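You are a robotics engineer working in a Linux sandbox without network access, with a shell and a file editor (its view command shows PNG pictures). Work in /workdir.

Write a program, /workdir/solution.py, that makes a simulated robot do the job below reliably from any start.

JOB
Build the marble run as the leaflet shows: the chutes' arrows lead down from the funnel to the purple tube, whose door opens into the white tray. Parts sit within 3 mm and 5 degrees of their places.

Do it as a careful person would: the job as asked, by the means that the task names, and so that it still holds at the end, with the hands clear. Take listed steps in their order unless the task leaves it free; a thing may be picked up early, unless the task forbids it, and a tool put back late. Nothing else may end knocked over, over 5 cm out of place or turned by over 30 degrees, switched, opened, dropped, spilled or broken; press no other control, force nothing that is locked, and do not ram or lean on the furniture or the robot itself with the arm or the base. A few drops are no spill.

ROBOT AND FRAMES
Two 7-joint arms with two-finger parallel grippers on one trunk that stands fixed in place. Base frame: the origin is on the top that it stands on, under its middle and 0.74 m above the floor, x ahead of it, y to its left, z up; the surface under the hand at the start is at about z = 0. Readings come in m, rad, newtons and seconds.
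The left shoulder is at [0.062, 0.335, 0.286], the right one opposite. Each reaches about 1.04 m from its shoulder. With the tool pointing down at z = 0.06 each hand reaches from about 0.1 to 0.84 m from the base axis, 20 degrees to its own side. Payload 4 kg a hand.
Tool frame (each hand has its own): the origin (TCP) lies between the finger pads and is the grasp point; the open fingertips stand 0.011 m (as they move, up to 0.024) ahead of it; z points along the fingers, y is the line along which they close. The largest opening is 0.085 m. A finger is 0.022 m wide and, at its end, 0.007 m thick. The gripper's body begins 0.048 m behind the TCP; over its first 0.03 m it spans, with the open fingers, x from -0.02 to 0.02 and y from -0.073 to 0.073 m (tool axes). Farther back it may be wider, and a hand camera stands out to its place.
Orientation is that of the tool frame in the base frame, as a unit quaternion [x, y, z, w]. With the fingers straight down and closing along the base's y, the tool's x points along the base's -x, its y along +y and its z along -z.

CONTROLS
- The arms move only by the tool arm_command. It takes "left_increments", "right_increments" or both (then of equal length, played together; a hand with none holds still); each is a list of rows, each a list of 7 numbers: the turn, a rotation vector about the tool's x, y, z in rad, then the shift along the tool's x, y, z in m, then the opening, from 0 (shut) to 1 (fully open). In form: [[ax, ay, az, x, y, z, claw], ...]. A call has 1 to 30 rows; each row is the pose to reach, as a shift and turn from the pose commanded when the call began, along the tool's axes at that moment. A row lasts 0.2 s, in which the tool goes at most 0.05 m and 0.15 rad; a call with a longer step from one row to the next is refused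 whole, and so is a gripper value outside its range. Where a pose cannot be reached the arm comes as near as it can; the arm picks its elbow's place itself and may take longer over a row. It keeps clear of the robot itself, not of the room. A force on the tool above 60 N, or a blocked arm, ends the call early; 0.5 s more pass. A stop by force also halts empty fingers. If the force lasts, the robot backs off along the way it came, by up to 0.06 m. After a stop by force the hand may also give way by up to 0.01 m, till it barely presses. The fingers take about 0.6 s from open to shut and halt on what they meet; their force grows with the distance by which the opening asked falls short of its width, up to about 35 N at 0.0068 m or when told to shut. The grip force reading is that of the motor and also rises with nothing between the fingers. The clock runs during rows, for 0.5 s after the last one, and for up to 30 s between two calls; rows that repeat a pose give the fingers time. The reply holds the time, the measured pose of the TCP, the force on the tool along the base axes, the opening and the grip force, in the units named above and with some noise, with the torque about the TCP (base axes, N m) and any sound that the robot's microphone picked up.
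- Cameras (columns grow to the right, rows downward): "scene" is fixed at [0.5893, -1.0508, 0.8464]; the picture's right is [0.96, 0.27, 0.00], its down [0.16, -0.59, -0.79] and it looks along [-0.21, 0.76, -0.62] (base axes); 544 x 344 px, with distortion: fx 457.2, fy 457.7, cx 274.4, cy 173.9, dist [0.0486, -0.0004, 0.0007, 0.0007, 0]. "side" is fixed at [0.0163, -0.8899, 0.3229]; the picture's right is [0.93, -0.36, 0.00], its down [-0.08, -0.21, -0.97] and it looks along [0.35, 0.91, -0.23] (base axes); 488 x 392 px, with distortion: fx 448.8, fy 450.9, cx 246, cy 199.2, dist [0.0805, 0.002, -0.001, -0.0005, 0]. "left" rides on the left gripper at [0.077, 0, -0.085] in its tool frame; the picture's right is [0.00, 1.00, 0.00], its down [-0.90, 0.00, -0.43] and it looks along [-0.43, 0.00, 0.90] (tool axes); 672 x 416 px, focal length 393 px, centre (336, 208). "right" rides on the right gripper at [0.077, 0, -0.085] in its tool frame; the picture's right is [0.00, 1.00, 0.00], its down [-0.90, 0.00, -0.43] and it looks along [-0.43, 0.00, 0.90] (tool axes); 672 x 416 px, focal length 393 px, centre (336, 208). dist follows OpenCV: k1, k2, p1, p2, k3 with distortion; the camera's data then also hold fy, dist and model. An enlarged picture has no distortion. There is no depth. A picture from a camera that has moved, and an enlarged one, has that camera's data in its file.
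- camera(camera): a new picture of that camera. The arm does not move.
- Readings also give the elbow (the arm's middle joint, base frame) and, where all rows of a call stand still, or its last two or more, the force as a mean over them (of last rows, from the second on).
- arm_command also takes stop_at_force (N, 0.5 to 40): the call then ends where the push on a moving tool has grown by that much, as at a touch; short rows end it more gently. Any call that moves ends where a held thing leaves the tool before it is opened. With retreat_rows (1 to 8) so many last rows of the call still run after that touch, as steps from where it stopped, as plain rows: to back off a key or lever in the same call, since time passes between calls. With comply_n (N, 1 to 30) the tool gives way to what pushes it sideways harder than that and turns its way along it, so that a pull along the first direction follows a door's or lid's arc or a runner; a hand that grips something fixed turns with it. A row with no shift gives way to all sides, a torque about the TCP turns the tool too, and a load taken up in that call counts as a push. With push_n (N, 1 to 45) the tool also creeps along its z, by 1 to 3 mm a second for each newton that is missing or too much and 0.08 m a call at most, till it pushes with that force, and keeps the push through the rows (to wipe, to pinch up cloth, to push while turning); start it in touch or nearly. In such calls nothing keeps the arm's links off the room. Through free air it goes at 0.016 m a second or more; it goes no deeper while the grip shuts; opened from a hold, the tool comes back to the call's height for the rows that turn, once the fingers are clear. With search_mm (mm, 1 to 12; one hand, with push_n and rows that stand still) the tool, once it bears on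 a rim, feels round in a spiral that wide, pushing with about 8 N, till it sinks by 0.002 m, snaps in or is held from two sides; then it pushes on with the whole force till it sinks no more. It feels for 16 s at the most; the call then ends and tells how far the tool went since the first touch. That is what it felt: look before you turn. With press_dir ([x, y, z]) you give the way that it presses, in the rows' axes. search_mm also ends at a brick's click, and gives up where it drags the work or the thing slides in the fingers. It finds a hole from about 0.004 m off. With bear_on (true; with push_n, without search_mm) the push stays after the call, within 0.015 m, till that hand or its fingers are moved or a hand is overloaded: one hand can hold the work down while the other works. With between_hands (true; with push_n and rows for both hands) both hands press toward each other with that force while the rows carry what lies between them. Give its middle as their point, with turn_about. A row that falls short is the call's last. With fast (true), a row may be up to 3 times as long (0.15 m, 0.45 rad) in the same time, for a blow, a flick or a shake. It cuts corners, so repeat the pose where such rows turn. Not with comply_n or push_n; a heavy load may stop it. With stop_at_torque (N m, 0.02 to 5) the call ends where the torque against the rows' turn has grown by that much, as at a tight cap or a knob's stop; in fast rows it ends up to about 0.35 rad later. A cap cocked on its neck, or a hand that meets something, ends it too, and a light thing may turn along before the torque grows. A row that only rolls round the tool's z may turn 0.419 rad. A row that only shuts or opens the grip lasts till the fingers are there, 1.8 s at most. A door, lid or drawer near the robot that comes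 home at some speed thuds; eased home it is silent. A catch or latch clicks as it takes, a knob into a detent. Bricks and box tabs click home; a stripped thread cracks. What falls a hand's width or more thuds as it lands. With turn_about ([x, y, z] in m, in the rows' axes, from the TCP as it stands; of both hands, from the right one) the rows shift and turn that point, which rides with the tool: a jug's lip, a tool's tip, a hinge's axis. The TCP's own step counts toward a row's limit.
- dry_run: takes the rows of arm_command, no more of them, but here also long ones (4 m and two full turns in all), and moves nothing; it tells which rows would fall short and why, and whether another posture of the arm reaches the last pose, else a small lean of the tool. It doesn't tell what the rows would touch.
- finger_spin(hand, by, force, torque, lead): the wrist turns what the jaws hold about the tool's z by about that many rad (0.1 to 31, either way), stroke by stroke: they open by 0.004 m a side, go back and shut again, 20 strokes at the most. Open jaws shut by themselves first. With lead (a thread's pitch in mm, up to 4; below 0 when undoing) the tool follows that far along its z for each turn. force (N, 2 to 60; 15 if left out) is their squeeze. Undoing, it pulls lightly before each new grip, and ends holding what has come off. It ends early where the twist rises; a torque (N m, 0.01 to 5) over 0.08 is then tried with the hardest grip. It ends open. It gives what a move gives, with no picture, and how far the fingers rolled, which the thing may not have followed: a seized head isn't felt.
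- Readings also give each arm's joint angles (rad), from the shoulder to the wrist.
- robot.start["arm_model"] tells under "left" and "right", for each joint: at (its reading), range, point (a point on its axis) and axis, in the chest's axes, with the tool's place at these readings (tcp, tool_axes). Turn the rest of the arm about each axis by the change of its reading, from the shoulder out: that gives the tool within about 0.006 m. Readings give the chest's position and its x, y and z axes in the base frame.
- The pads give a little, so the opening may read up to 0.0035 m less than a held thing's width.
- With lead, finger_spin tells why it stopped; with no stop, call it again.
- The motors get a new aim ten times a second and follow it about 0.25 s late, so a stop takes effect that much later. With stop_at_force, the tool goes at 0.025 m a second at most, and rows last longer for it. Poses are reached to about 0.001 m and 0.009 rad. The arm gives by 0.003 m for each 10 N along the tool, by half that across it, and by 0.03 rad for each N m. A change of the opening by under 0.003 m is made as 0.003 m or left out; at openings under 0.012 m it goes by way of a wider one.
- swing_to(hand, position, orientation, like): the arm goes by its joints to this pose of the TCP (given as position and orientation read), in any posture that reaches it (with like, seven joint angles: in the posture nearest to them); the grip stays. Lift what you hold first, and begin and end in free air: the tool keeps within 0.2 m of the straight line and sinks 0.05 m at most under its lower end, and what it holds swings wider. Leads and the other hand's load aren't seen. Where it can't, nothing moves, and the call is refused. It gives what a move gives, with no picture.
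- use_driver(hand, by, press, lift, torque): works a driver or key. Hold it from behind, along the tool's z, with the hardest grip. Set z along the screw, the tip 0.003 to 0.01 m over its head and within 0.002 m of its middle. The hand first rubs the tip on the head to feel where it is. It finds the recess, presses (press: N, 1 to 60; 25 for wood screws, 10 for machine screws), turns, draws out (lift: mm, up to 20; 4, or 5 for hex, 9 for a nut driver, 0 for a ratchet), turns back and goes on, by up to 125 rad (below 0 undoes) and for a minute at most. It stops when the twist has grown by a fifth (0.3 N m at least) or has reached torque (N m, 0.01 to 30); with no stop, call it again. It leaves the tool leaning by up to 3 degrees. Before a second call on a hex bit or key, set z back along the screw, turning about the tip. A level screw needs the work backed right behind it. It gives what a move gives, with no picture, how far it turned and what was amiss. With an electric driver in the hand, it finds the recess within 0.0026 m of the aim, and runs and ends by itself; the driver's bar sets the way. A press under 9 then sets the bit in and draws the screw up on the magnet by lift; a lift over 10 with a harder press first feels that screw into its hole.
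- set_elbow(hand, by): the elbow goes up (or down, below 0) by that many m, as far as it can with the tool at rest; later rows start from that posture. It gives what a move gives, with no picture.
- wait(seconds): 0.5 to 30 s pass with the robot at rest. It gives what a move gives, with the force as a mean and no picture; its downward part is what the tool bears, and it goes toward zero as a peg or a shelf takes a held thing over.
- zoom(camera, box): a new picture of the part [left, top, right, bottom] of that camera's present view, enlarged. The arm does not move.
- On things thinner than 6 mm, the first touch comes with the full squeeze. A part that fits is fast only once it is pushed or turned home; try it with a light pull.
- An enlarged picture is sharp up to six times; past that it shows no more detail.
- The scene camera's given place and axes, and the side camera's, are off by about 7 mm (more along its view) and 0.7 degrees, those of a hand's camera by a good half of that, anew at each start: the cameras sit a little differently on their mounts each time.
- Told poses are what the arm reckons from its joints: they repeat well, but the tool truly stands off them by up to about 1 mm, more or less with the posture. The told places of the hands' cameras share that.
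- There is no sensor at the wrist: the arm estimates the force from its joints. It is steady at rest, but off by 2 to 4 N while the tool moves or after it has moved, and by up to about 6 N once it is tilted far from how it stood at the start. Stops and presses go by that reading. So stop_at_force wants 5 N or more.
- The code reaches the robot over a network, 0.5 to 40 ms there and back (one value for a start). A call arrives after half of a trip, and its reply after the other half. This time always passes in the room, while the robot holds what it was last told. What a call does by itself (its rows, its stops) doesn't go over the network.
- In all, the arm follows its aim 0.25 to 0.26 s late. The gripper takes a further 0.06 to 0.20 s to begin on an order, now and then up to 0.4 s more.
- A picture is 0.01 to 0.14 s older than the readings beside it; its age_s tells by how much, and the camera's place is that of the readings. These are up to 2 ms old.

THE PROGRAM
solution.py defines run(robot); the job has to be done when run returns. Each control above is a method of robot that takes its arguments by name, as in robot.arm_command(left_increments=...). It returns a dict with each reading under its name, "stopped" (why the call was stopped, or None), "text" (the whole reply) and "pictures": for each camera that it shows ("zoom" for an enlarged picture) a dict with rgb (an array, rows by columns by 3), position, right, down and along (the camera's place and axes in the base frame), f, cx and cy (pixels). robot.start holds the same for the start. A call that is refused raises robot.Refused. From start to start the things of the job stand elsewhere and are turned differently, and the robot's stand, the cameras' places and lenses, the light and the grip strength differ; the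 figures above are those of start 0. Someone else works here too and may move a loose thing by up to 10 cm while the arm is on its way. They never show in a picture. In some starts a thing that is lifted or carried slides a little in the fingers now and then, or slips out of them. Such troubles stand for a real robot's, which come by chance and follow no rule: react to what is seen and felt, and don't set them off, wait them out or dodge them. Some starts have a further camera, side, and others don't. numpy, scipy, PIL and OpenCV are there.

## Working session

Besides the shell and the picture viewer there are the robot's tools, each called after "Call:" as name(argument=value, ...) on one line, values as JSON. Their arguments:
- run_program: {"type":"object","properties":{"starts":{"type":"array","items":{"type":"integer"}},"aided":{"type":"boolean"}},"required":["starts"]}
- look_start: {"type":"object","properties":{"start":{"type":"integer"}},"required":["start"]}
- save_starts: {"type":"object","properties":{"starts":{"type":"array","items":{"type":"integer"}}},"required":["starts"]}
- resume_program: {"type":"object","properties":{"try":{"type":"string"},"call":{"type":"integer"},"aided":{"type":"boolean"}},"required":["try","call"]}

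Start 0 reads:
clock: 0.0
left_position: [0.4588, 0.0342, 0.2427]
left_orientation: [-0.001, 1.0, 0.0, 0.0]
left_force: [0.0, 0.0, 0.0]
left_wrist_torque: [0.0, 0.0, 0.0]
left_gripper_width: 0.0852
left_grip_force: 0.0
left_joint angles: [0.461, 0.515, -0.284, 1.405, 0.147, 1.241, 2.384]
left_elbow: [0.247, 0.2439, 0.6531]
right_position: [0.3915, -0.3761, 0.315]
right_orientation: [-0.001, 1.0, 0.0, 0.001]
right_force: [0.0, 0.0, 0.0]
right_wrist_torque: [0.0, 0.0, 0.0]
right_gripper_width: 0.0852
right_grip_force: 0.1
right_joint angles: [1.897, -0.721, 1.244, 1.785, 0.677, 1.616, 2.429]
right_elbow: [0.157, -0.5849, 0.606]
chest position: [-0.0001, 0.0, 0.2856]
chest axes: [[1.0, 0.0004, 0.0], [-0.0004, 1.0, 0.0], [0.0, 0.0, 1.0]]
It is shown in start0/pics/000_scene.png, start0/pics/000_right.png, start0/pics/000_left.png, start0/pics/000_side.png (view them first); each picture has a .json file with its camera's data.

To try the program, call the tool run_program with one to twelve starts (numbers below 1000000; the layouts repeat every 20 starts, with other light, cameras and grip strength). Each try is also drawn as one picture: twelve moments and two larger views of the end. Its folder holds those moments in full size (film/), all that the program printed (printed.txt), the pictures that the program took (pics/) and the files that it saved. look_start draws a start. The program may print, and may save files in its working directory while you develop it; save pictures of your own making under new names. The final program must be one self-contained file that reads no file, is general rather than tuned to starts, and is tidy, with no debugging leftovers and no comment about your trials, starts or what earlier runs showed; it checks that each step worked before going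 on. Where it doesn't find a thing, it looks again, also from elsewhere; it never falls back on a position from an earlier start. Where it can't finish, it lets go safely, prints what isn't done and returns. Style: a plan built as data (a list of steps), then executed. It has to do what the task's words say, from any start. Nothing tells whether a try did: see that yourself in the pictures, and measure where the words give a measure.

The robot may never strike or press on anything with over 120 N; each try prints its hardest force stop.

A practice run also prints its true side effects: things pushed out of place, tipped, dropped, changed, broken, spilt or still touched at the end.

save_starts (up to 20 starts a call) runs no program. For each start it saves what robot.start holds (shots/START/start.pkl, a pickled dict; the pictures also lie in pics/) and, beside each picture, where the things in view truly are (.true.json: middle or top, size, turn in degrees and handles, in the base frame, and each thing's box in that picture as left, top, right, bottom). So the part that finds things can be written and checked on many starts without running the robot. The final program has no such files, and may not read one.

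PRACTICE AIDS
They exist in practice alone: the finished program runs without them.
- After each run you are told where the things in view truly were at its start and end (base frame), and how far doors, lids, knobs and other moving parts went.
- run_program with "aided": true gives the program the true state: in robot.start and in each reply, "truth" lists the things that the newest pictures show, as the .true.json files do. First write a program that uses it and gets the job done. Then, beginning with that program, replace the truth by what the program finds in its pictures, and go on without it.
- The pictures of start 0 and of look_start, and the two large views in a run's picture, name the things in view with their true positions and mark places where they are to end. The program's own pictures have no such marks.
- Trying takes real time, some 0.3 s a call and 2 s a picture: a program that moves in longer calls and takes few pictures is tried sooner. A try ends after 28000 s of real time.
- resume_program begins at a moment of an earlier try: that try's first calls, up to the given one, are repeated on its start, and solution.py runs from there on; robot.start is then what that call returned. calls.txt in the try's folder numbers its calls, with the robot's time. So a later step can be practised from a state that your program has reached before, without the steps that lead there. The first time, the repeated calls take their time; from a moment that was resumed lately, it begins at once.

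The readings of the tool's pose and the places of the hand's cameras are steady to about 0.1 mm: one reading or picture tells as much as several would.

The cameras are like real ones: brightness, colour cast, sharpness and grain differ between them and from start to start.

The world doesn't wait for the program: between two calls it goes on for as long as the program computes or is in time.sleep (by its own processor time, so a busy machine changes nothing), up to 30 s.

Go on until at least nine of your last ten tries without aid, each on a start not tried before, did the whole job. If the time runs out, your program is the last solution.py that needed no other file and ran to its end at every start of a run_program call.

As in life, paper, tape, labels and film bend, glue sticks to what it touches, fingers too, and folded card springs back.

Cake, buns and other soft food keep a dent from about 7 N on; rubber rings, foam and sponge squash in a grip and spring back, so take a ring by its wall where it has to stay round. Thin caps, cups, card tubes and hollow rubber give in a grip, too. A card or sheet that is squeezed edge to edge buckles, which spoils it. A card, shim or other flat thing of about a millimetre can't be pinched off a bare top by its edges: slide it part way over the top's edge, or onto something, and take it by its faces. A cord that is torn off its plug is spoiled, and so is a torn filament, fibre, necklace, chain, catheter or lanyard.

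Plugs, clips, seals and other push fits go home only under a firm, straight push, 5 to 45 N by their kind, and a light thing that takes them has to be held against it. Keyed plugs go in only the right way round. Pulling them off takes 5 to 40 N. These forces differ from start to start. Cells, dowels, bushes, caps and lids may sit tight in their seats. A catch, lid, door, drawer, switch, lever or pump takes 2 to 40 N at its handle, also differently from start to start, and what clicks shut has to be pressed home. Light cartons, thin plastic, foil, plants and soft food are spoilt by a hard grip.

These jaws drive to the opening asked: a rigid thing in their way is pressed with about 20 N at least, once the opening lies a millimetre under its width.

```bash
cd /workdir; ls -laR . | head -50; cat start0/pics/*.json; nproc; free -g; python3 -c "import cv2, scipy, numpy; print(cv2.__version__, scipy.__version__, numpy.__version__)"
```

```text
.:
total 16
drwxr-xr-x  4 agent agent 4096 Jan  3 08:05 .
drwxr-xr-x 22 root  root  4096 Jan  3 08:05 ..
drwxr-xr-x  2 agent agent 4096 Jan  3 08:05 pics
drwxr-xr-x  3 agent agent 4096 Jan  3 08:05 start0

./pics:
total 8
drwxr-xr-x 2 agent agent 4096 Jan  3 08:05 .
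drwxr-xr-x 4 agent agent 4096 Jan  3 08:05 ..

./start0:
total 12
drwxr-xr-x 3 agent agent 4096 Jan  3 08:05 .
drwxr-xr-x 4 agent agent 4096 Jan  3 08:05 ..
drwxr-xr-x 2 agent agent 4096 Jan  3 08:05 pics

./start0/pics:
total 1400
drwxr-xr-x 2 agent agent   4096 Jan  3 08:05 .
drwxr-xr-x 3 agent agent   4096 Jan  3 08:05 ..
-rw-r--r-- 1 agent agent    195 Jan  1  1970 000_left.json
-rw-r--r-- 1 agent agent 432195 Jan  1  1970 000_left.png
-rw-r--r-- 1 agent agent    198 Jan  1  1970 000_right.json
-rw-r--r-- 1 agent agent 449123 Jan  1  1970 000_right.png
-rw-r--r-- 1 agent agent    274 Jan  1  1970 000_scene.json
-rw-r--r-- 1 agent agent 255132 Jan  1  1970 000_scene.png
-rw-r--r-- 1 agent agent    276 Jan  1  1970 000_side.json
-rw-r--r-- 1 agent agent 263577 Jan  1  1970 000_side.png
{"position": [0.3823, 0.0342, 0.3276], "right": [0.0001, 1.0, 0.0001], "down": [0.9028, -0.0001, 0.4302], "along": [0.4302, 0.0001, -0.9028], "f": 393.4, "cx": 336.0, "cy": 208.0, "age_s": 0.035}{"position": [0.3141, -0.3764, 0.3995], "right": [-0.0004, 1.0, -0.0004], "down": [0.9023, 0.0005, 0.4311], "along": [0.4311, -0.0002, -0.9023], "f": 393.4, "cx": 336.0, "cy": 208.0, "age_s": 0.025}{"position": [0.5893, -1.0508, 0.8464], "right": [0.9635, 0.2677, 0.0], "down": [0.1648, -0.593, -0.7882], "along": [-0.211, 0.7594, -0.6155], "f": 457.2, "cx": 274.4, "cy": 173.9, "fy": 457.7, "dist": [0.0486, -0.0004, 0.0007, 0.0007, 0], "model": "radial", "age_s": 0.089}{"position": [0.0163, -0.8899, 0.3229], "right": [0.9316, -0.3634, 0.0], "down": [-0.0836, -0.2144, -0.9732], "along": [0.3537, 0.9066, -0.2301], "f": 448.8, "cx": 246.0, "cy": 199.2, "fy": 450.9, "dist": [0.0805, 0.002, -0.001, -0.0005, 0], "model": "radial", "age_s": 0.115}2
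               total        used        free      shared  buff/cache   available
Mem:               3           0           3           0           0           3
Swap:              0           0           0
4.12.0 1.16.1 2.3.5
```

View /workdir/start0/pics/000_scene.png

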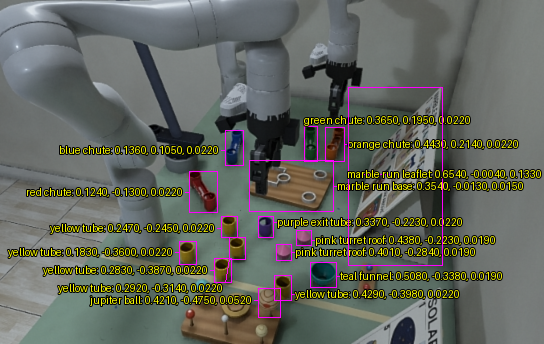

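View /workdir/start0/pics/000_right.png

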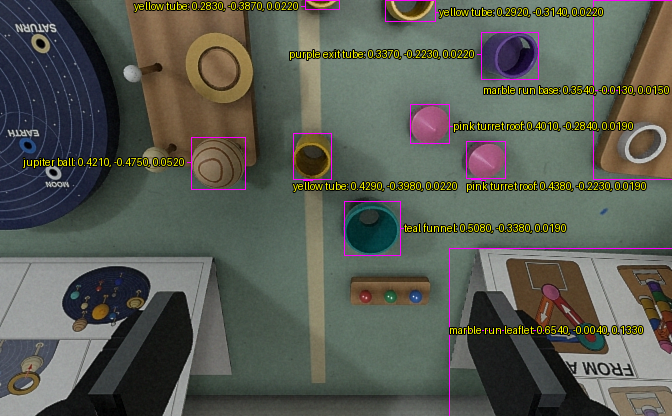

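View /workdir/start0/pics/000_left.png

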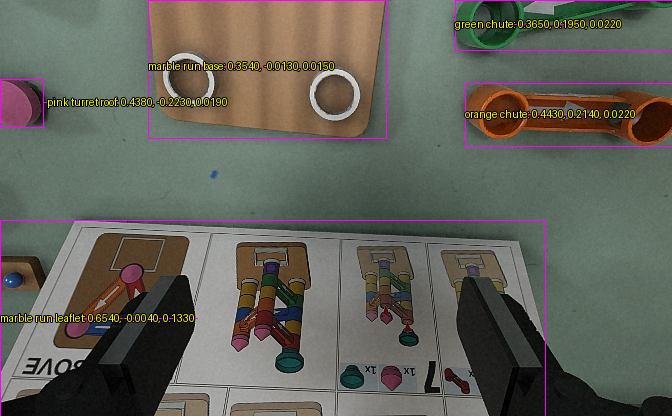

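View /workdir/start0/pics/000_side.png

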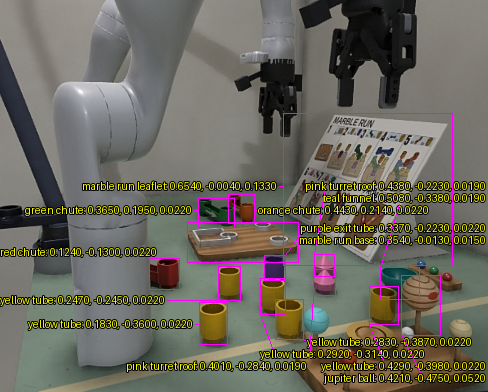

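Call:
save_starts(starts=[0,1,2,3,4,5,6,7,8,9,10,11,12,13,14,15,16,17,18,19])

```text
shots/0: start.pkl, pics/000_scene.true.json, pics/000_right.true.json, pics/000_left.true.json, pics/000_side.true.json
shots/1: start.pkl, pics/000_scene.true.json, pics/000_right.true.json, pics/000_left.true.json, pics/000_side.true.json
shots/2: start.pkl, pics/000_scene.true.json, pics/000_right.true.json, pics/000_left.true.json, pics/000_side.true.json
shots/3: start.pkl, pics/000_scene.true.json, pics/000_right.true.json, pics/000_left.true.json, pics/000_side.true.json
shots/4: start.pkl, pics/000_scene.true.json, pics/000_right.true.json, pics/000_left.true.json, pics/000_side.true.json
shots/5: start.pkl, pics/000_scene.true.json, pics/000_right.true.json, pics/000_left.true.json, pics/000_side.true.json
shots/6: start.pkl, pics/000_scene.true.json, pics/000_right.true.json, pics/000_left.true.json, pics/000_side.true.json
shots/7: start.pkl, pics/000_scene.true.json, pics/000_right.true.json, pics/000_left.true.json, pics/000_side.true.json
shots/8: start.pkl, pics/000_scene.true.json, pics/000_right.true.json, pics/000_left.true.json, pics/000_side.true.json
shots/9: start.pkl, pics/000_scene.true.json, pics/000_right.true.json, pics/000_left.true.json, pics/000_side.true.json
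shots/10: start.pkl, pics/000_scene.true.json, pics/000_right.true.json, pics/000_left.true.json, pics/000_side.true.json
shots/11: start.pkl, pics/000_scene.true.json, pics/000_right.true.json, pics/000_left.true.json, pics/000_side.true.json
shots/12: start.pkl, pics/000_scene.true.json, pics/000_right.true.json, pics/000_left.true.json, pics/000_side.true.json
shots/13: start.pkl, pics/000_scene.true.json, pics/000_right.true.json, pics/000_left.true.json, pics/000_side.true.json
shots/14: start.pkl, pics/000_scene.true.json, pics/000_right.true.json, pics/000_left.true.json, pics/000_side.true.json
shots/15: start.pkl, pics/000_scene.true.json, pics/000_right.true.json, pics/000_left.true.json, pics/000_side.true.json
shots/16: start.pkl, pics/000_scene.true.json, pics/000_right.true.json, pics/000_left.true.json, pics/000_side.true.json
shots/17: start.pkl, pics/000_scene.true.json, pics/000_right.true.json, pics/000_left.true.json, pics/000_side.true.json
shots/18: start.pkl, pics/000_scene.true.json, pics/000_right.true.json, pics/000_left.true.json, pics/000_side.true.json
shots/19: start.pkl, pics/000_scene.true.json, pics/000_right.true.json, pics/000_left.true.json, pics/000_side.true.json
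```

```bash
cd /workdir; ls shots/0 shots/0/pics; cat shots/0/pics/000_scene.true.json; echo; python3 -c "
import pickle
d=pickle.load(open('shots/0/start.pkl','rb'))
for k,v in d.items():
    if k=='pictures':
        for c,p in v.items(): print(c,{a:(b if a!='rgb' else b.shape) for a,b in p.items()})
    else: print(k,':',v)
"
```

```text
shots/0:
pics
start.pkl

shots/0/pics:
000_left.json
000_left.png
000_left.true.json
000_right.json
000_right.png
000_right.true.json
000_scene.json
000_scene.png
000_scene.true.json
000_side.json
000_side.png
000_side.true.json
{"time_s": 0.0, "things": [{"name": "marble run base", "centre": [0.354, -0.013, 0.015], "size": [0.17, 0.21, 0.03], "yaw": -96.0, "tilt": 0, "foot_top_z": [0.0, 0.03], "box": [249, 160, 333, 211]}, {"name": "purple exit tube", "centre": [0.337, -0.223, 0.022], "size": [0.036, 0.036, 0.044], "yaw": 144.0, "tilt": 0, "foot_top_z": [0.0, 0.044], "box": [258, 216, 273, 237]}, {"name": "yellow tube", "centre": [0.283, -0.387, 0.022], "size": [0.036, 0.036, 0.044], "yaw": 30.0, "tilt": 0, "foot_top_z": [0.0, 0.044], "box": [214, 258, 231, 282]}, {"name": "yellow tube", "centre": [0.247, -0.245, 0.022], "size": [0.036, 0.036, 0.044], "yaw": 3.0, "tilt": 0, "foot_top_z": [0.0, 0.044], "box": [221, 216, 237, 237]}, {"name": "yellow tube", "centre": [0.292, -0.314, 0.022], "size": [0.036, 0.036, 0.044], "yaw": 137.0, "tilt": 0, "foot_top_z": [0.0, 0.044], "box": [229, 237, 245, 259]}, {"name": "yellow tube", "centre": [0.183, -0.36, 0.022], "size": [0.036, 0.036, 0.044], "yaw": -132.0, "tilt": 0, "foot_top_z": [0.0, 0.044], "box": [179, 241, 196, 264]}, {"name": "yellow tube", "centre": [0.429, -0.398, 0.022], "size": [0.036, 0.036, 0.044], "yaw": -126.0, "tilt": 0, "foot_top_z": [0.0, 0.044], "box": [274, 275, 291,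 300]}, {"name": "green chute", "centre": [0.365, 0.195, 0.022], "size": [0.146, 0.036, 0.044], "yaw": -77.0, "tilt": 0, "foot_top_z": [0.0, 0.044], "box": [304, 126, 317, 161]}, {"name": "blue chute", "centre": [0.136, 0.105, 0.022], "size": [0.146, 0.036, 0.044], "yaw": -79.0, "tilt": 0, "foot_top_z": [0.0, 0.044], "box": [225, 130, 243, 165]}, {"name": "orange chute", "centre": [0.443, 0.214, 0.022], "size": [0.146, 0.036, 0.044], "yaw": 88.0, "tilt": 0, "foot_top_z": [0.0, 0.044], "box": [325, 127, 344, 161]}, {"name": "red chute", "centre": [0.124, -0.13, 0.022], "size": [0.146, 0.036, 0.044], "yaw": -45.0, "tilt": 0, "foot_top_z": [0.0, 0.044], "box": [189, 171, 217, 212]}, {"name": "teal funnel", "centre": [0.508, -0.338, 0.019], "size": [0.058, 0.058, 0.038], "yaw": -16.0, "tilt": 0, "foot_top_z": [0.0, 0.038], "box": [310, 262, 336, 287]}, {"name": "pink turret roof", "centre": [0.401, -0.284, 0.019], "size": [0.036, 0.036, 0.038], "yaw": 21.0, "tilt": 0, "foot_top_z": [0.0, 0.038], "box": [276, 244, 291, 260]}, {"name": "pink turret roof", "centre": [0.438, -0.223, 0.019], "size": [0.036, 0.036, 0.038], "yaw": -100.0, "tilt": 0, "foot_top_z": [0.0, 0.038], "box": [296, 230, 311, 245]}, {"name": "marble run leaflet", "centre": [0.654, -0.004, 0.133], "size": [0.42, 0.193, 0.265], "yaw": -93.0, "tilt": 0, "foot_top_z": [0.0, 0.265], "box": [348, 87, 442, 265]}, {"name": "jupiter ball", "centre": [0.421, -0.475, 0.052], "size": [0.044, 0.044, 0.094], "yaw": -170.0, "tilt": 3, "foot_top_z": [0.004, 0.101], "box": [258, 288, 280, 317]}]}
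stopped : None
text : clock: 0.0
left_position: [0.4588, 0.0342, 0.2427]
left_orientation: [-0.001, 1.0, 0.0, 0.0]
left_force: [0.0, 0.0, 0.0]
left_wrist_torque: [0.0, 0.0, 0.0]
left_gripper_width: 0.0852
left_grip_force: 0.0
left_joint angles: [0.461, 0.515, -0.284, 1.405, 0.147, 1.241, 2.384]
left_elbow: [0.247, 0.2439, 0.6531]
right_position: [0.3915, -0.3761, 0.315]
right_orientation: [-0.001, 1.0, 0.0, 0.001]
right_force: [0.0, 0.0, 0.0]
right_wrist_torque: [0.0, 0.0, 0.0]
right_gripper_width: 0.0852
right_grip_force: 0.1
right_joint angles: [1.897, -0.721, 1.244, 1.785, 0.677, 1.616, 2.429]
right_elbow: [0.157, -0.5849, 0.606]
chest position: [-0.0001, 0.0, 0.2856]
chest axes: [[1.0, 0.0004, 0.0], [-0.0004, 1.0, 0.0], [0.0, 0.0, 1.0]]
clock : 0.0
left_position : [0.4588, 0.0342, 0.2427]
left_orientation : [-0.001, 1.0, 0.0, 0.0]
left_force : [0.0, 0.0, 0.0]
left_wrist_torque : [0.0, 0.0, 0.0]
left_gripper_width : 0.0852
left_grip_force : 0.0
left_joint angles : [0.461, 0.515, -0.284, 1.405, 0.147, 1.241, 2.384]
left_elbow : [0.247, 0.2439, 0.6531]
right_position : [0.3915, -0.3761, 0.315]
right_orientation : [-0.001, 1.0, 0.0, 0.001]
right_force : [0.0, 0.0, 0.0]
right_wrist_torque : [0.0, 0.0, 0.0]
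right_gripper_width : 0.0852
right_grip_force : 0.1
right_joint angles : [1.897, -0.721, 1.244, 1.785, 0.677, 1.616, 2.429]
right_elbow : [0.157, -0.5849, 0.606]
chest position : [-0.0001, 0.0, 0.2856]
chest axes : [[1.0, 0.0004, 0.0], [-0.0004, 1.0, 0.0], [0.0, 0.0, 1.0]]
scene {'position': array([ 0.5893, -1.0508,  0.8464]), 'right': array([0.9635, 0.2677, 0.    ]), 'down': array([ 0.1648, -0.593 , -0.7882]), 'along': array([-0.211 ,  0.7594, -0.6155]), 'f': 457.2, 'cx': 274.4, 'cy': 173.9, 'fy': 457.7, 'dist': array([ 0.0486, -0.0004,  0.0007,  0.0007,  0.    ]), 'model': 'radial', 'age_s': 0.089, 'rgb': (344, 544, 3)}
right {'position': array([ 0.3141, -0.3764,  0.3995]), 'right': array([-4.e-04,  1.e+00, -4.e-04]), 'down': array([9.023e-01, 5.000e-04, 4.311e-01]), 'along': array([ 4.311e-01, -2.000e-04, -9.023e-01]), 'f': 393.4, 'cx': 336.0, 'cy': 208.0, 'age_s': 0.025, 'rgb': (416, 672, 3)}
left {'position': array([0.3823, 0.0342, 0.3276]), 'right': array([1.e-04, 1.e+00, 1.e-04]), 'down': array([ 9.028e-01, -1.000e-04,  4.302e-01]), 'along': array([ 4.302e-01,  1.000e-04, -9.028e-01]), 'f': 393.4, 'cx': 336.0, 'cy': 208.0, 'age_s': 0.035, 'rgb': (416, 672, 3)}
side {'position': array([ 0.0163, -0.8899,  0.3229]), 'right': array([ 0.9316, -0.3634,  0.    ]), 'down': array([-0.0836, -0.2144, -0.9732]), 'along': array([ 0.3537,  0.9066, -0.2301]), 'f': 448.8, 'cx': 246.0, 'cy': 199.2, 'fy': 450.9, 'dist': array([ 0.0805,  0.002 , -0.001 , -0.0005,  0.    ]), 'model': 'radial', 'age_s': 0.115, 'rgb': (392, 488, 3)}
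arm_model : {'left': {'at': [0.46112, 0.5154, -0.28431, 1.40499, 0.14678, 1.2418, 2.38325], 'range': [[-3.05433, 3.05433], [-2.19911, 2.19911], [-3.05433, 3.05433], [0.03491, 2.53073], [-3.05433, 3.05433], [-2.04204, 2.04204], [-3.05433, 3.05433]], 'point': [[0.06, 0.33, -0.1283], [0.0624, 0.3348, 0.0], [0.1581, 0.2944, 0.1831], [0.2468, 0.2434, 0.367], [0.386, 0.1031, 0.3006], [0.4587, 0.034, 0.2664], [0.4586, 0.0339, 0.0989]], 'axis': [[0.0, 0.0, -1.0], [0.445, 0.8955, 0.0], [0.4414, -0.2193, 0.8701], [0.6457, 0.751, -0.1382], [0.6874, -0.6505, -0.323], [0.6874, 0.7263, 0.0002], [0.0003, 0.0, -1.0]], 'slides': [False, False, False, False, False, False, False], 'tcp': [0.4587, 0.0339, -0.0431], 'tool_axes': [[-1.0, -0.0005, -0.0003], [-0.0005, 1.0, 0.0], [0.0003, 0.0, -1.0]]}, 'right': {'at': [1.89787, -0.72047, 1.24494, 1.78582, 0.67701, 1.61583, 2.43037], 'range': [[-3.05433, 3.05433], [-2.19911, 2.19911], [-3.05433, 3.05433], [0.03491, 2.53073], [-3.05433, 3.05433], [-2.04204, 2.04204], [-3.05433, 3.05433]], 'point': [[0.06, -0.33, -0.1283], [0.0651, -0.3283, 0.0], [0.1157, -0.4577, 0.1581], [0.1569, -0.5854, 0.3202], [0.311, -0.4457, 0.3338], [0.391, -0.3763, 0.3387], [0.3911, -0.3762, 0.1712]], 'axis': [[0.0, 0.0, 1.0], [-0.947, -0.3212, 0.0], [-0.2119, 0.6247, -0.7515], [-0.5318, 0.5715, 0.625], [-0.7558, -0.6532, -0.0459], [-0.6538, 0.7567, -0.001], [-0.0013, 0.0002, 1.0]], 'slides': [False, False, False, False, False, False, False], 'tcp': [0.3913, -0.3763, 0.0292], 'tool_axes': [[-1.0, -0.0013, -0.0013], [-0.0013, 1.0, -0.0002], [0.0013, -0.0002, -1.0]]}}
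```

```bash
cd /workdir; mkdir -p tmp; cat > tmp/mont.py <<'E'
import pickle,cv2,numpy as np
for cam in ['scene']:
  for g in range(2):
    ims=[]
    for s in range(g*10,g*10+10):
        d=pickle.load(open(f'shots/{s}/start.pkl','rb'))
        im=cv2.resize(d['pictures'][cam]['rgb'][...,::-1].copy(),(544,344))
        cv2.putText(im,str(s),(5,20),0,0.7,(0,255,255),2)
        ims.append(im)
    ims+= [ims[0]*0]*2
    cv2.imwrite(f'tmp/m_{cam}{g}.png',np.vstack([np.hstack(ims[i*3:i*3+3]) for i in range(4)]))
E
python3 tmp/mont.py
```

```text
(no output)
```

View /workdir/tmp/m_scene0.png

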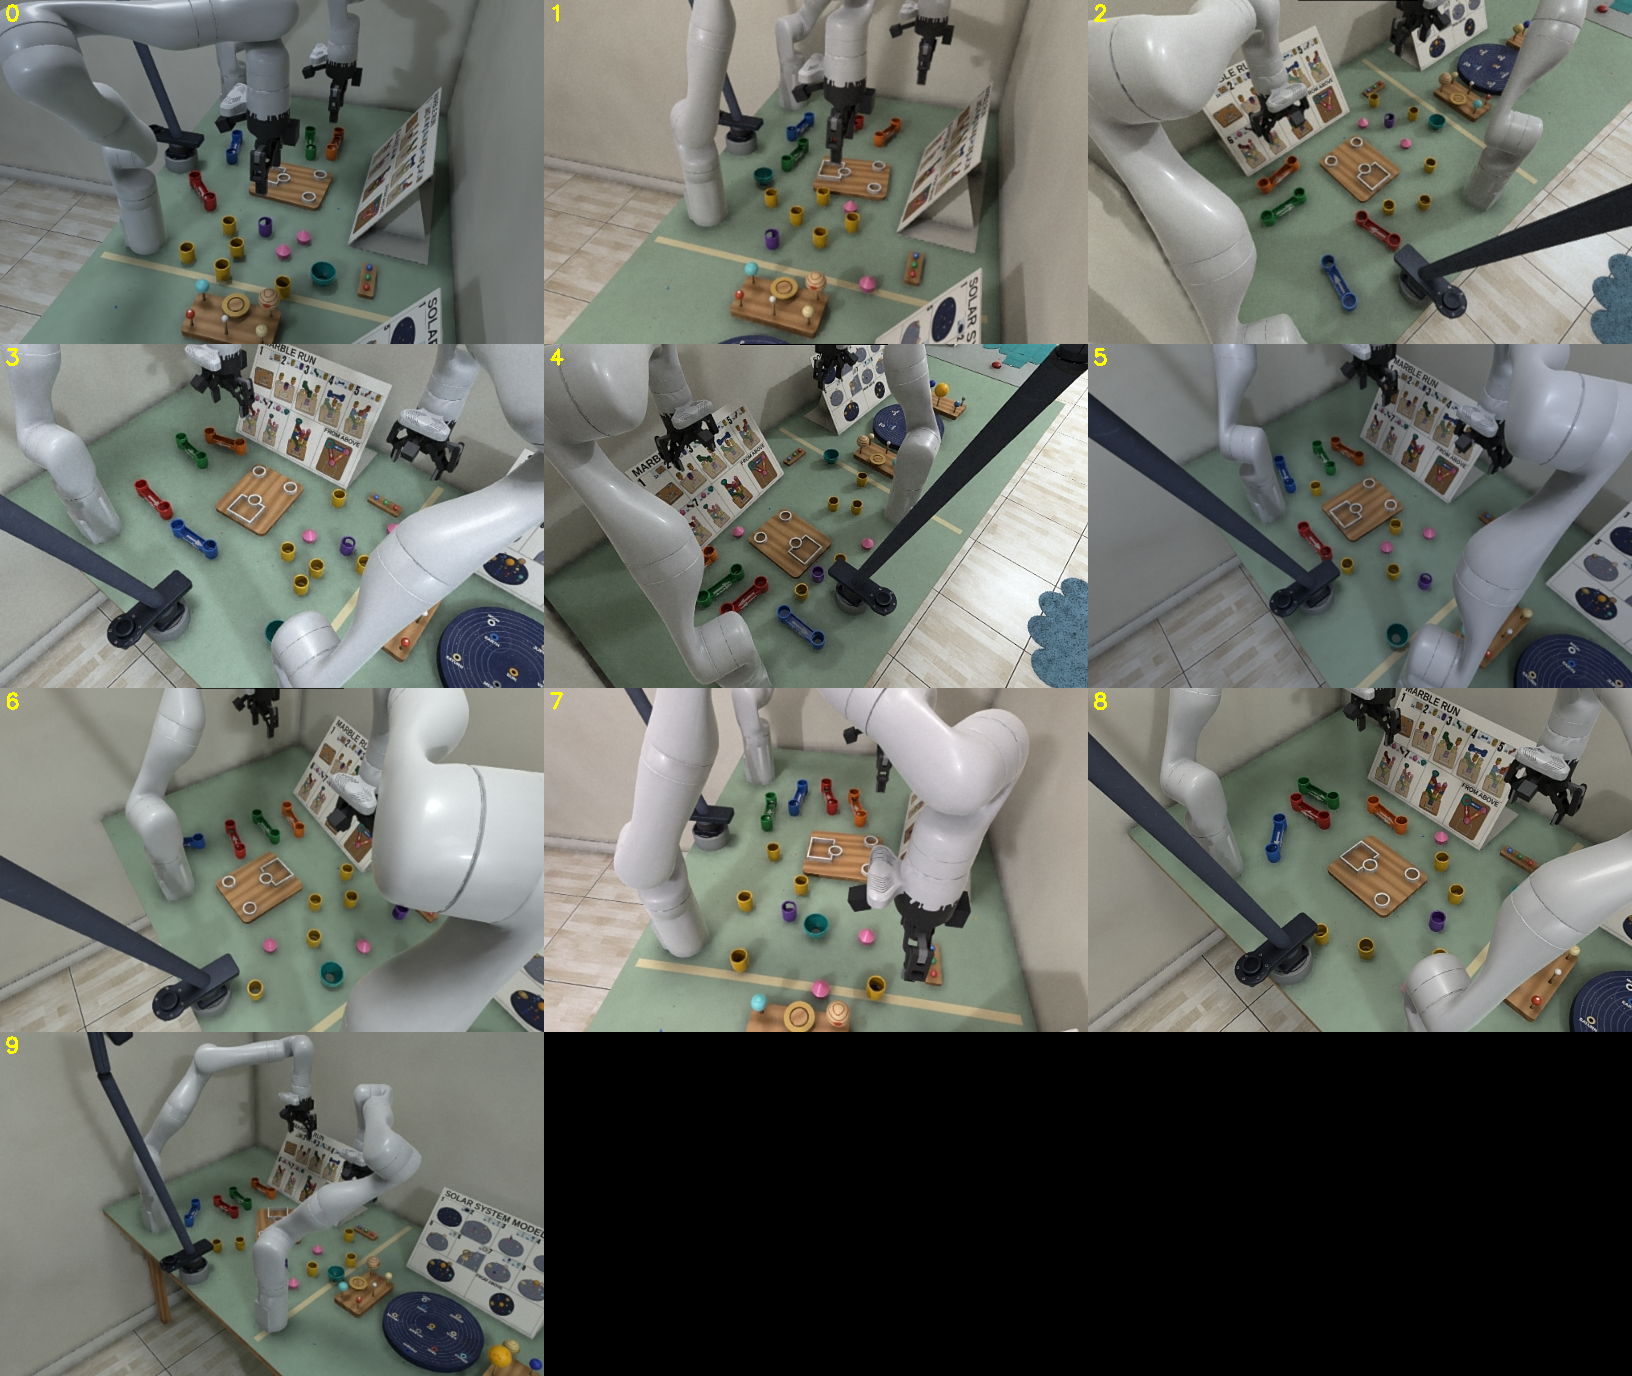

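View /workdir/tmp/m_scene1.png

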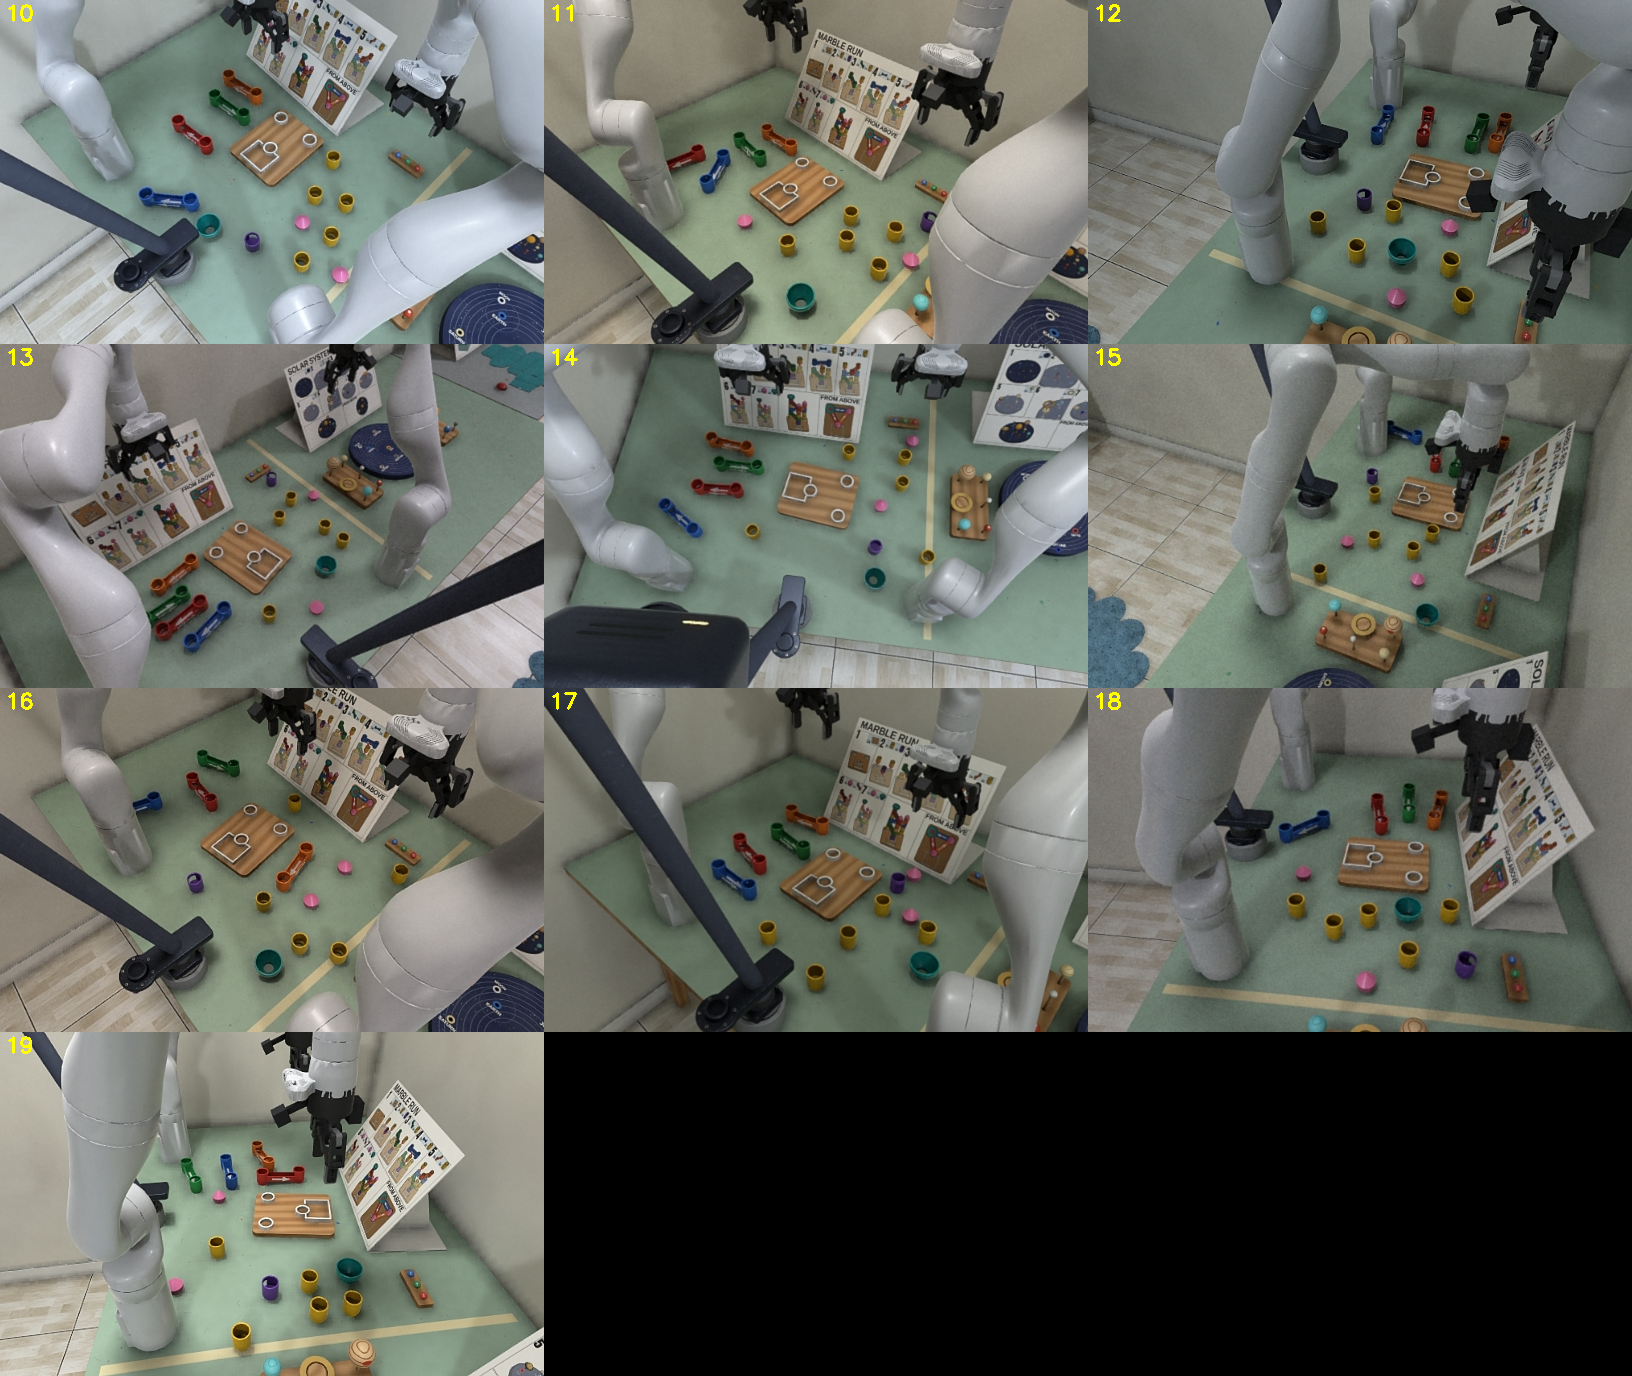

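```bash
cd /workdir; cat > tmp/tr.py <<'E'
import json,glob,pickle
def truth(s):
    T={}
    for f in glob.glob(f'shots/{s}/pics/*.true.json'):
        for t in json.load(open(f))['things']:
            T[(t['name'],tuple(t.get('centre',t.get('top'))))]=t
    return sorted(T.values(),key=lambda t:t['name'])
if __name__=='__main__':
  for s in range(20):
    d=pickle.load(open(f'shots/{s}/start.pkl','rb'))
    print('==',s,d['left_position'],d['right_position'],d['chest position'],list(d['pictures']))
    print('; '.join(f"{t['name'].replace('marble run ','').replace(' tube','').replace(' turret roof','').replace(' chute','C')} {t['centre'][0]:.2f},{t['centre'][1]:.2f}"+(f" y{t['yaw']:.0f}" if any(k in t['name'] for k in ('base','leaflet','chute')) else '')+(f" T{t['tilt']}" if t['tilt'] else '') for t in truth(s)))
E
python3 tmp/tr.py
```

```text
== 0 [0.4588, 0.0342, 0.2427] [0.3915, -0.3761, 0.315] [-0.0001, 0.0, 0.2856] ['scene', 'right', 'left', 'side']
blueC 0.14,0.10 y-79; greenC 0.36,0.20 y-77; jupiter ball 0.42,-0.47 T3; base 0.35,-0.01 y-96; leaflet 0.65,-0.00 y-93; orangeC 0.44,0.21 y88; pink 0.40,-0.28; pink 0.44,-0.22; purple exit 0.34,-0.22; redC 0.12,-0.13 y-45; teal funnel 0.51,-0.34; yellow 0.28,-0.39; yellow 0.25,-0.24; yellow 0.29,-0.31; yellow 0.18,-0.36; yellow 0.43,-0.40
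== 1 [0.5434, -0.0099, 0.3366] [0.4365, -0.4054, 0.3432] [0.0001, -0.0, 0.2859] ['scene', 'right', 'left', 'side']
blueC 0.15,0.15 y-103; greenC 0.19,-0.02 y82; jupiter ball 0.42,-0.53 T3; base 0.39,-0.06 y-85; leaflet 0.66,-0.05 y-93; orangeC 0.44,0.20 y71; pink 0.52,-0.45; pink 0.42,-0.20; purple exit 0.26,-0.39; redC 0.31,0.19 y60; teal funnel 0.14,-0.16; yellow 0.20,-0.24; yellow 0.37,-0.35; yellow 0.29,-0.29; yellow 0.34,-0.19; yellow 0.44,-0.27
== 2 [0.4581, 0.0391, 0.2412] [0.4129, -0.3532, 0.3212] [-0.0002, 0.0002, 0.2858] ['scene', 'right', 'left', 'side']
blueC 0.13,0.15 y-10; greenC 0.40,0.13 y-90; jupiter ball 0.42,-0.57 T3; base 0.37,-0.13 y-88; leaflet 0.68,-0.06 y-90; orangeC 0.51,0.08 y97; pink 0.50,-0.26; pink 0.34,-0.30; purple exit 0.44,-0.33; redC 0.17,-0.02 y10; teal funnel 0.33,-0.44; yellow 0.22,-0.29; yellow 0.20,-0.09; yellow 0.55,-0.35; yellow 0.14,-0.18; yellow 0.41,-0.41
== 3 [0.4237, 0.1797, 0.26] [0.5383, -0.2621, 0.2465] [-0.0, -0.0001, 0.2856] ['scene', 'right', 'left', 'side']
blueC 0.18,0.10 y-86; greenC 0.40,0.35 y80; jupiter ball 0.42,-0.38 T3; base 0.40,0.07 y-85; orangeC 0.50,0.30 y102; pink 0.38,-0.11; pink 0.54,-0.27; purple exit 0.41,-0.21; redC 0.20,0.29 y-96; red marble 0.61,-0.24; teal funnel 0.13,-0.22; yellow 0.53,-0.10; yellow 0.25,-0.18; yellow 0.39,-0.27; yellow 0.31,-0.19; yellow 0.30,-0.10
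== 4 [0.4522, 0.081, 0.3108] [0.4705, -0.466, 0.257] [0.0, -0.0, 0.2856] ['scene', 'right', 'left', 'side']
blueC 0.05,0.16 y-177; greenC 0.29,0.21 y-94; jupiter ball 0.32,-0.47 T3; base 0.26,-0.02 y-90; orangeC 0.39,0.23 y-82; pink 0.07,-0.16; pink 0.40,0.06; purple exit 0.11,0.02; redC 0.22,0.20 y84; teal funnel 0.39,-0.39; venus ball 0.32,-0.54; yellow 0.11,0.09; yellow 0.17,-0.25; yellow 0.24,-0.36; yellow 0.09,-0.06; yellow 0.24,-0.21
== 5 [0.3976, 0.2311, 0.3339] [0.4533, -0.0789, 0.3005] [0.0, -0.0, 0.2858] ['scene', 'right', 'left', 'side']
blueC 0.17,0.41 y-105; blue marble 0.56,-0.13; greenC 0.31,0.39 y-102; green marble 0.56,-0.16; base 0.29,0.15 y-92; orangeC 0.39,0.36 y100; pink 0.38,-0.06; pink 0.25,-0.01; purple exit 0.25,-0.16; redC 0.09,0.13 y-89; teal funnel 0.10,-0.22; yellow 0.21,0.29; yellow 0.12,0.01; yellow 0.31,0.02; yellow 0.20,-0.09; yellow 0.47,-0.20
== 6 [0.5163, 0.5807, 0.2407] [0.376, -0.0112, 0.3408] [-0.0, -0.0001, 0.2858] ['scene', 'right', 'left', 'side']
blueC 0.14,0.47 y148; greenC 0.40,0.38 y-90; jupiter ball 0.42,-0.28 T3; base 0.26,0.20 y93; leaflet 0.67,0.27 y-95; orangeC 0.49,0.36 y77; pink 0.18,0.02; pink 0.39,-0.11; purple exit 0.54,-0.09; redC 0.28,0.39 y77; teal funnel 0.26,-0.12; yellow 0.36,0.06; yellow 0.29,-0.03; yellow 0.45,0.01; yellow 0.09,-0.06; yellow 0.50,0.09
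== 7 [0.4591, 0.0298, 0.242] [0.5134, -0.4317, 0.2555] [-0.0, 0.0, 0.2858] ['scene', 'right', 'left', 'side']
blueC 0.21,0.21 y-94; greenC 0.14,0.12 y97; jupiter ball 0.42,-0.47 T3; base 0.39,-0.02 y-90; leaflet 0.64,0.09 y-97; orangeC 0.41,0.19 y105; pink 0.38,-0.41; pink 0.47,-0.27; purple exit 0.28,-0.23; redC 0.31,0.23 y108; teal funnel 0.35,-0.27; yellow 0.17,-0.22; yellow 0.49,-0.39; yellow 0.19,-0.05; yellow 0.20,-0.38; yellow 0.29,-0.15
== 8 [0.5007, 0.2117, 0.2458] [0.4935, -0.2294, 0.2867] [-0.0, -0.0, 0.2857] ['scene', 'right', 'left', 'side']
blueC 0.21,0.30 y-139; greenC 0.41,0.35 y-82; jupiter ball 0.42,-0.38 T3; base 0.31,0.03 y178; leaflet 0.66,0.09 y-91; orangeC 0.48,0.14 y-93; pink 0.52,-0.02; pink 0.13,-0.24; purple exit 0.30,-0.18; redC 0.34,0.31 y92; teal funnel 0.49,-0.28; yellow 0.23,-0.24; yellow 0.09,-0.01; yellow 0.39,-0.16; yellow 0.13,-0.11; yellow 0.45,-0.07
== 9 [0.5418, 0.0415, 0.3389] [0.4197, -0.3462, 0.3098] [0.0002, -0.0, 0.2859] ['scene', 'right', 'left', 'side']
blueC 0.19,0.28 y41; greenC 0.39,0.23 y-97; jupiter ball 0.42,-0.42 T3; base 0.39,-0.00 y137; leaflet 0.66,0.05 y-92; orangeC 0.52,0.22 y88; pink 0.39,-0.21; pink 0.21,-0.27; purple exit 0.24,-0.19; redC 0.31,0.23 y90; teal funnel 0.33,-0.34; yellow 0.13,0.05; yellow 0.29,-0.27; yellow 0.20,0.00; yellow 0.53,-0.24; yellow 0.42,-0.33
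== 10 [0.4328, 0.1542, 0.3009] [0.5, -0.2138, 0.2848] [-0.0001, -0.0001, 0.2857] ['scene', 'right', 'left', 'side']
blueC 0.09,0.13 y128; greenC 0.39,0.26 y-84; green marble 0.61,-0.21; jupiter ball 0.42,-0.38 T3; base 0.40,0.07 y-90; orangeC 0.47,0.29 y94; pink 0.25,-0.28; pink 0.28,-0.14; purple exit 0.16,-0.09; redC 0.26,0.25 y93; teal funnel 0.11,0.01; yellow 0.30,-0.21; yellow 0.47,-0.07; yellow 0.35,-0.11; yellow 0.39,-0.18; yellow 0.21,-0.21
== 11 [0.4572, 0.2943, 0.3434] [0.4286, -0.1656, 0.3366] [-0.0, -0.0001, 0.2859] ['scene', 'right', 'left', 'side']
blueC 0.24,0.36 y-148; greenC 0.36,0.37 y-96; jupiter ball 0.42,-0.28 T3; base 0.36,0.16 y-91; leaflet 0.65,0.22 y-93; orangeC 0.45,0.34 y89; pink 0.37,-0.19; pink 0.18,0.16; purple exit 0.49,-0.17; redC 0.19,0.47 y166; teal funnel 0.13,-0.09; yellow 0.31,-0.06; yellow 0.37,-0.02; yellow 0.20,0.03; yellow 0.41,-0.12; yellow 0.30,-0.16
== 12 [0.4505, 0.0907, 0.3155] [0.5168, -0.4117, 0.3249] [-0.0002, -0.0001, 0.2857] ['scene', 'right', 'left', 'side']
blueC 0.10,0.20 y95; greenC 0.35,0.26 y-92; jupiter ball 0.37,-0.42 T3; base 0.32,0.04 y-88; leaflet 0.56,0.05 y-89; orangeC 0.41,0.29 y88; pink 0.32,-0.31; pink 0.37,-0.10; purple exit 0.17,-0.10; redC 0.21,0.23 y100; teal funnel 0.30,-0.21; yellow 0.24,-0.11; yellow 0.44,-0.27; yellow 0.21,-0.24; yellow 0.40,-0.20; yellow 0.10,-0.20
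== 13 [0.5387, 0.0696, 0.3267] [0.5008, -0.5609, 0.2921] [-0.0, -0.0, 0.2857] ['scene', 'right', 'left', 'side']
blueC 0.27,0.15 y97; greenC 0.39,0.20 y-90; jupiter ball 0.42,-0.47 T3; base 0.37,-0.06 y-80; orangeC 0.45,0.13 y93; pink 0.12,-0.09; pink 0.40,-0.37; purple exit 0.54,-0.31; redC 0.33,0.18 y90; teal funnel 0.19,-0.20; venus ball 0.42,-0.54; yellow 0.43,-0.30; yellow 0.28,-0.29; yellow 0.19,0.01; yellow 0.40,-0.22; yellow 0.21,-0.30
== 14 [0.4437, 0.1212, 0.3221] [0.4871, -0.2418, 0.3092] [0.0001, 0.0001, 0.2858] ['scene', 'right', 'left', 'side']
blueC 0.21,0.35 y57; greenC 0.39,0.22 y-89; jupiter ball 0.42,-0.42 T3; base 0.34,-0.03 y172; leaflet 0.62,0.08 y-92; orangeC 0.46,0.26 y81; pink 0.32,-0.21; pink 0.54,-0.29; purple exit 0.19,-0.20; redC 0.31,0.26 y91; teal funnel 0.11,-0.20; yellow 0.47,-0.10; yellow 0.20,0.14; yellow 0.48,-0.26; yellow 0.39,-0.26; yellow 0.18,-0.34
== 15 [0.3831, 0.2544, 0.3062] [0.4433, -0.1215, 0.3397] [0.0001, 0.0001, 0.2856] ['scene', 'right', 'left', 'side']
blueC 0.14,0.43 y-8; greenC 0.35,0.36 y-90; jupiter ball 0.37,-0.33 T3; base 0.33,0.15 y-87; leaflet 0.58,0.13 y-91; orangeC 0.47,0.44 y-94; pink 0.38,-0.14; pink 0.15,-0.10; purple exit 0.12,0.17; redC 0.28,0.36 y103; teal funnel 0.43,-0.24; yellow 0.22,-0.07; yellow 0.36,0.02; yellow 0.33,-0.06; yellow 0.16,0.10; yellow 0.13,-0.23
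== 16 [0.4311, 0.1593, 0.2874] [0.4323, -0.1576, 0.3443] [-0.0, 0.0001, 0.2858] ['scene', 'right', 'left', 'side']
blueC 0.15,0.48 y162; greenC 0.44,0.48 y-66; jupiter ball 0.42,-0.28 T3; base 0.33,0.19 y-81; leaflet 0.66,0.18 y-92; orangeC 0.35,0.03 y-164; pink 0.32,-0.07; pink 0.45,-0.05; purple exit 0.13,0.15; redC 0.33,0.41 y84; teal funnel 0.13,-0.12; yellow 0.50,0.20; yellow 0.26,-0.20; yellow 0.21,-0.13; yellow 0.22,0.00; yellow 0.53,-0.16
== 17 [0.4617, 0.288, 0.3232] [0.4558, -0.0609, 0.2438] [0.0001, 0.0001, 0.2857] ['scene', 'right', 'left', 'side']
blueC 0.19,0.30 y-89; blue marble 0.61,-0.13; greenC 0.39,0.31 y-96; green marble 0.61,-0.16; base 0.36,0.13 y-90; orangeC 0.50,0.34 y96; pink 0.38,-0.08; pink 0.51,-0.01; purple exit 0.45,-0.00; redC 0.28,0.35 y76; teal funnel 0.28,-0.18; yellow 0.24,-0.02; yellow 0.12,-0.04; yellow 0.36,-0.14; yellow 0.13,0.12; yellow 0.36,-0.02
== 18 [0.4399, 0.1333, 0.3232] [0.4787, -0.2585, 0.3412] [-0.0, 0.0001, 0.2856] ['scene', 'right', 'left', 'side']
blueC 0.13,0.08 y-141; greenC 0.40,0.23 y-88; jupiter ball 0.42,-0.47 T3; base 0.35,-0.02 y-92; leaflet 0.63,0.02 y-88; orangeC 0.48,0.20 y78; pink 0.16,-0.09; pink 0.34,-0.36; purple exit 0.52,-0.31; redC 0.32,0.16 y-79; teal funnel 0.41,-0.19; yellow 0.41,-0.30; yellow 0.17,-0.20; yellow 0.26,-0.25; yellow 0.49,-0.18; yellow 0.33,-0.21
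== 19 [0.43, 0.1623, 0.2858] [0.4035, -0.2186, 0.2833] [0.0001, 0.0, 0.2859] ['scene', 'right', 'left', 'side']
blueC 0.23,0.18 y-84; greenC 0.11,0.18 y-74; jupiter ball 0.42,-0.47 T3; base 0.39,-0.03 y80; leaflet 0.66,0.01 y-95; orangeC 0.34,0.25 y103; pink 0.19,0.07; pink 0.09,-0.24; purple exit 0.29,-0.28; redC 0.38,0.14 y-2; teal funnel 0.47,-0.26; yellow 0.38,-0.35; yellow 0.19,-0.15; yellow 0.23,-0.39; yellow 0.38,-0.28; yellow 0.45,-0.34
```

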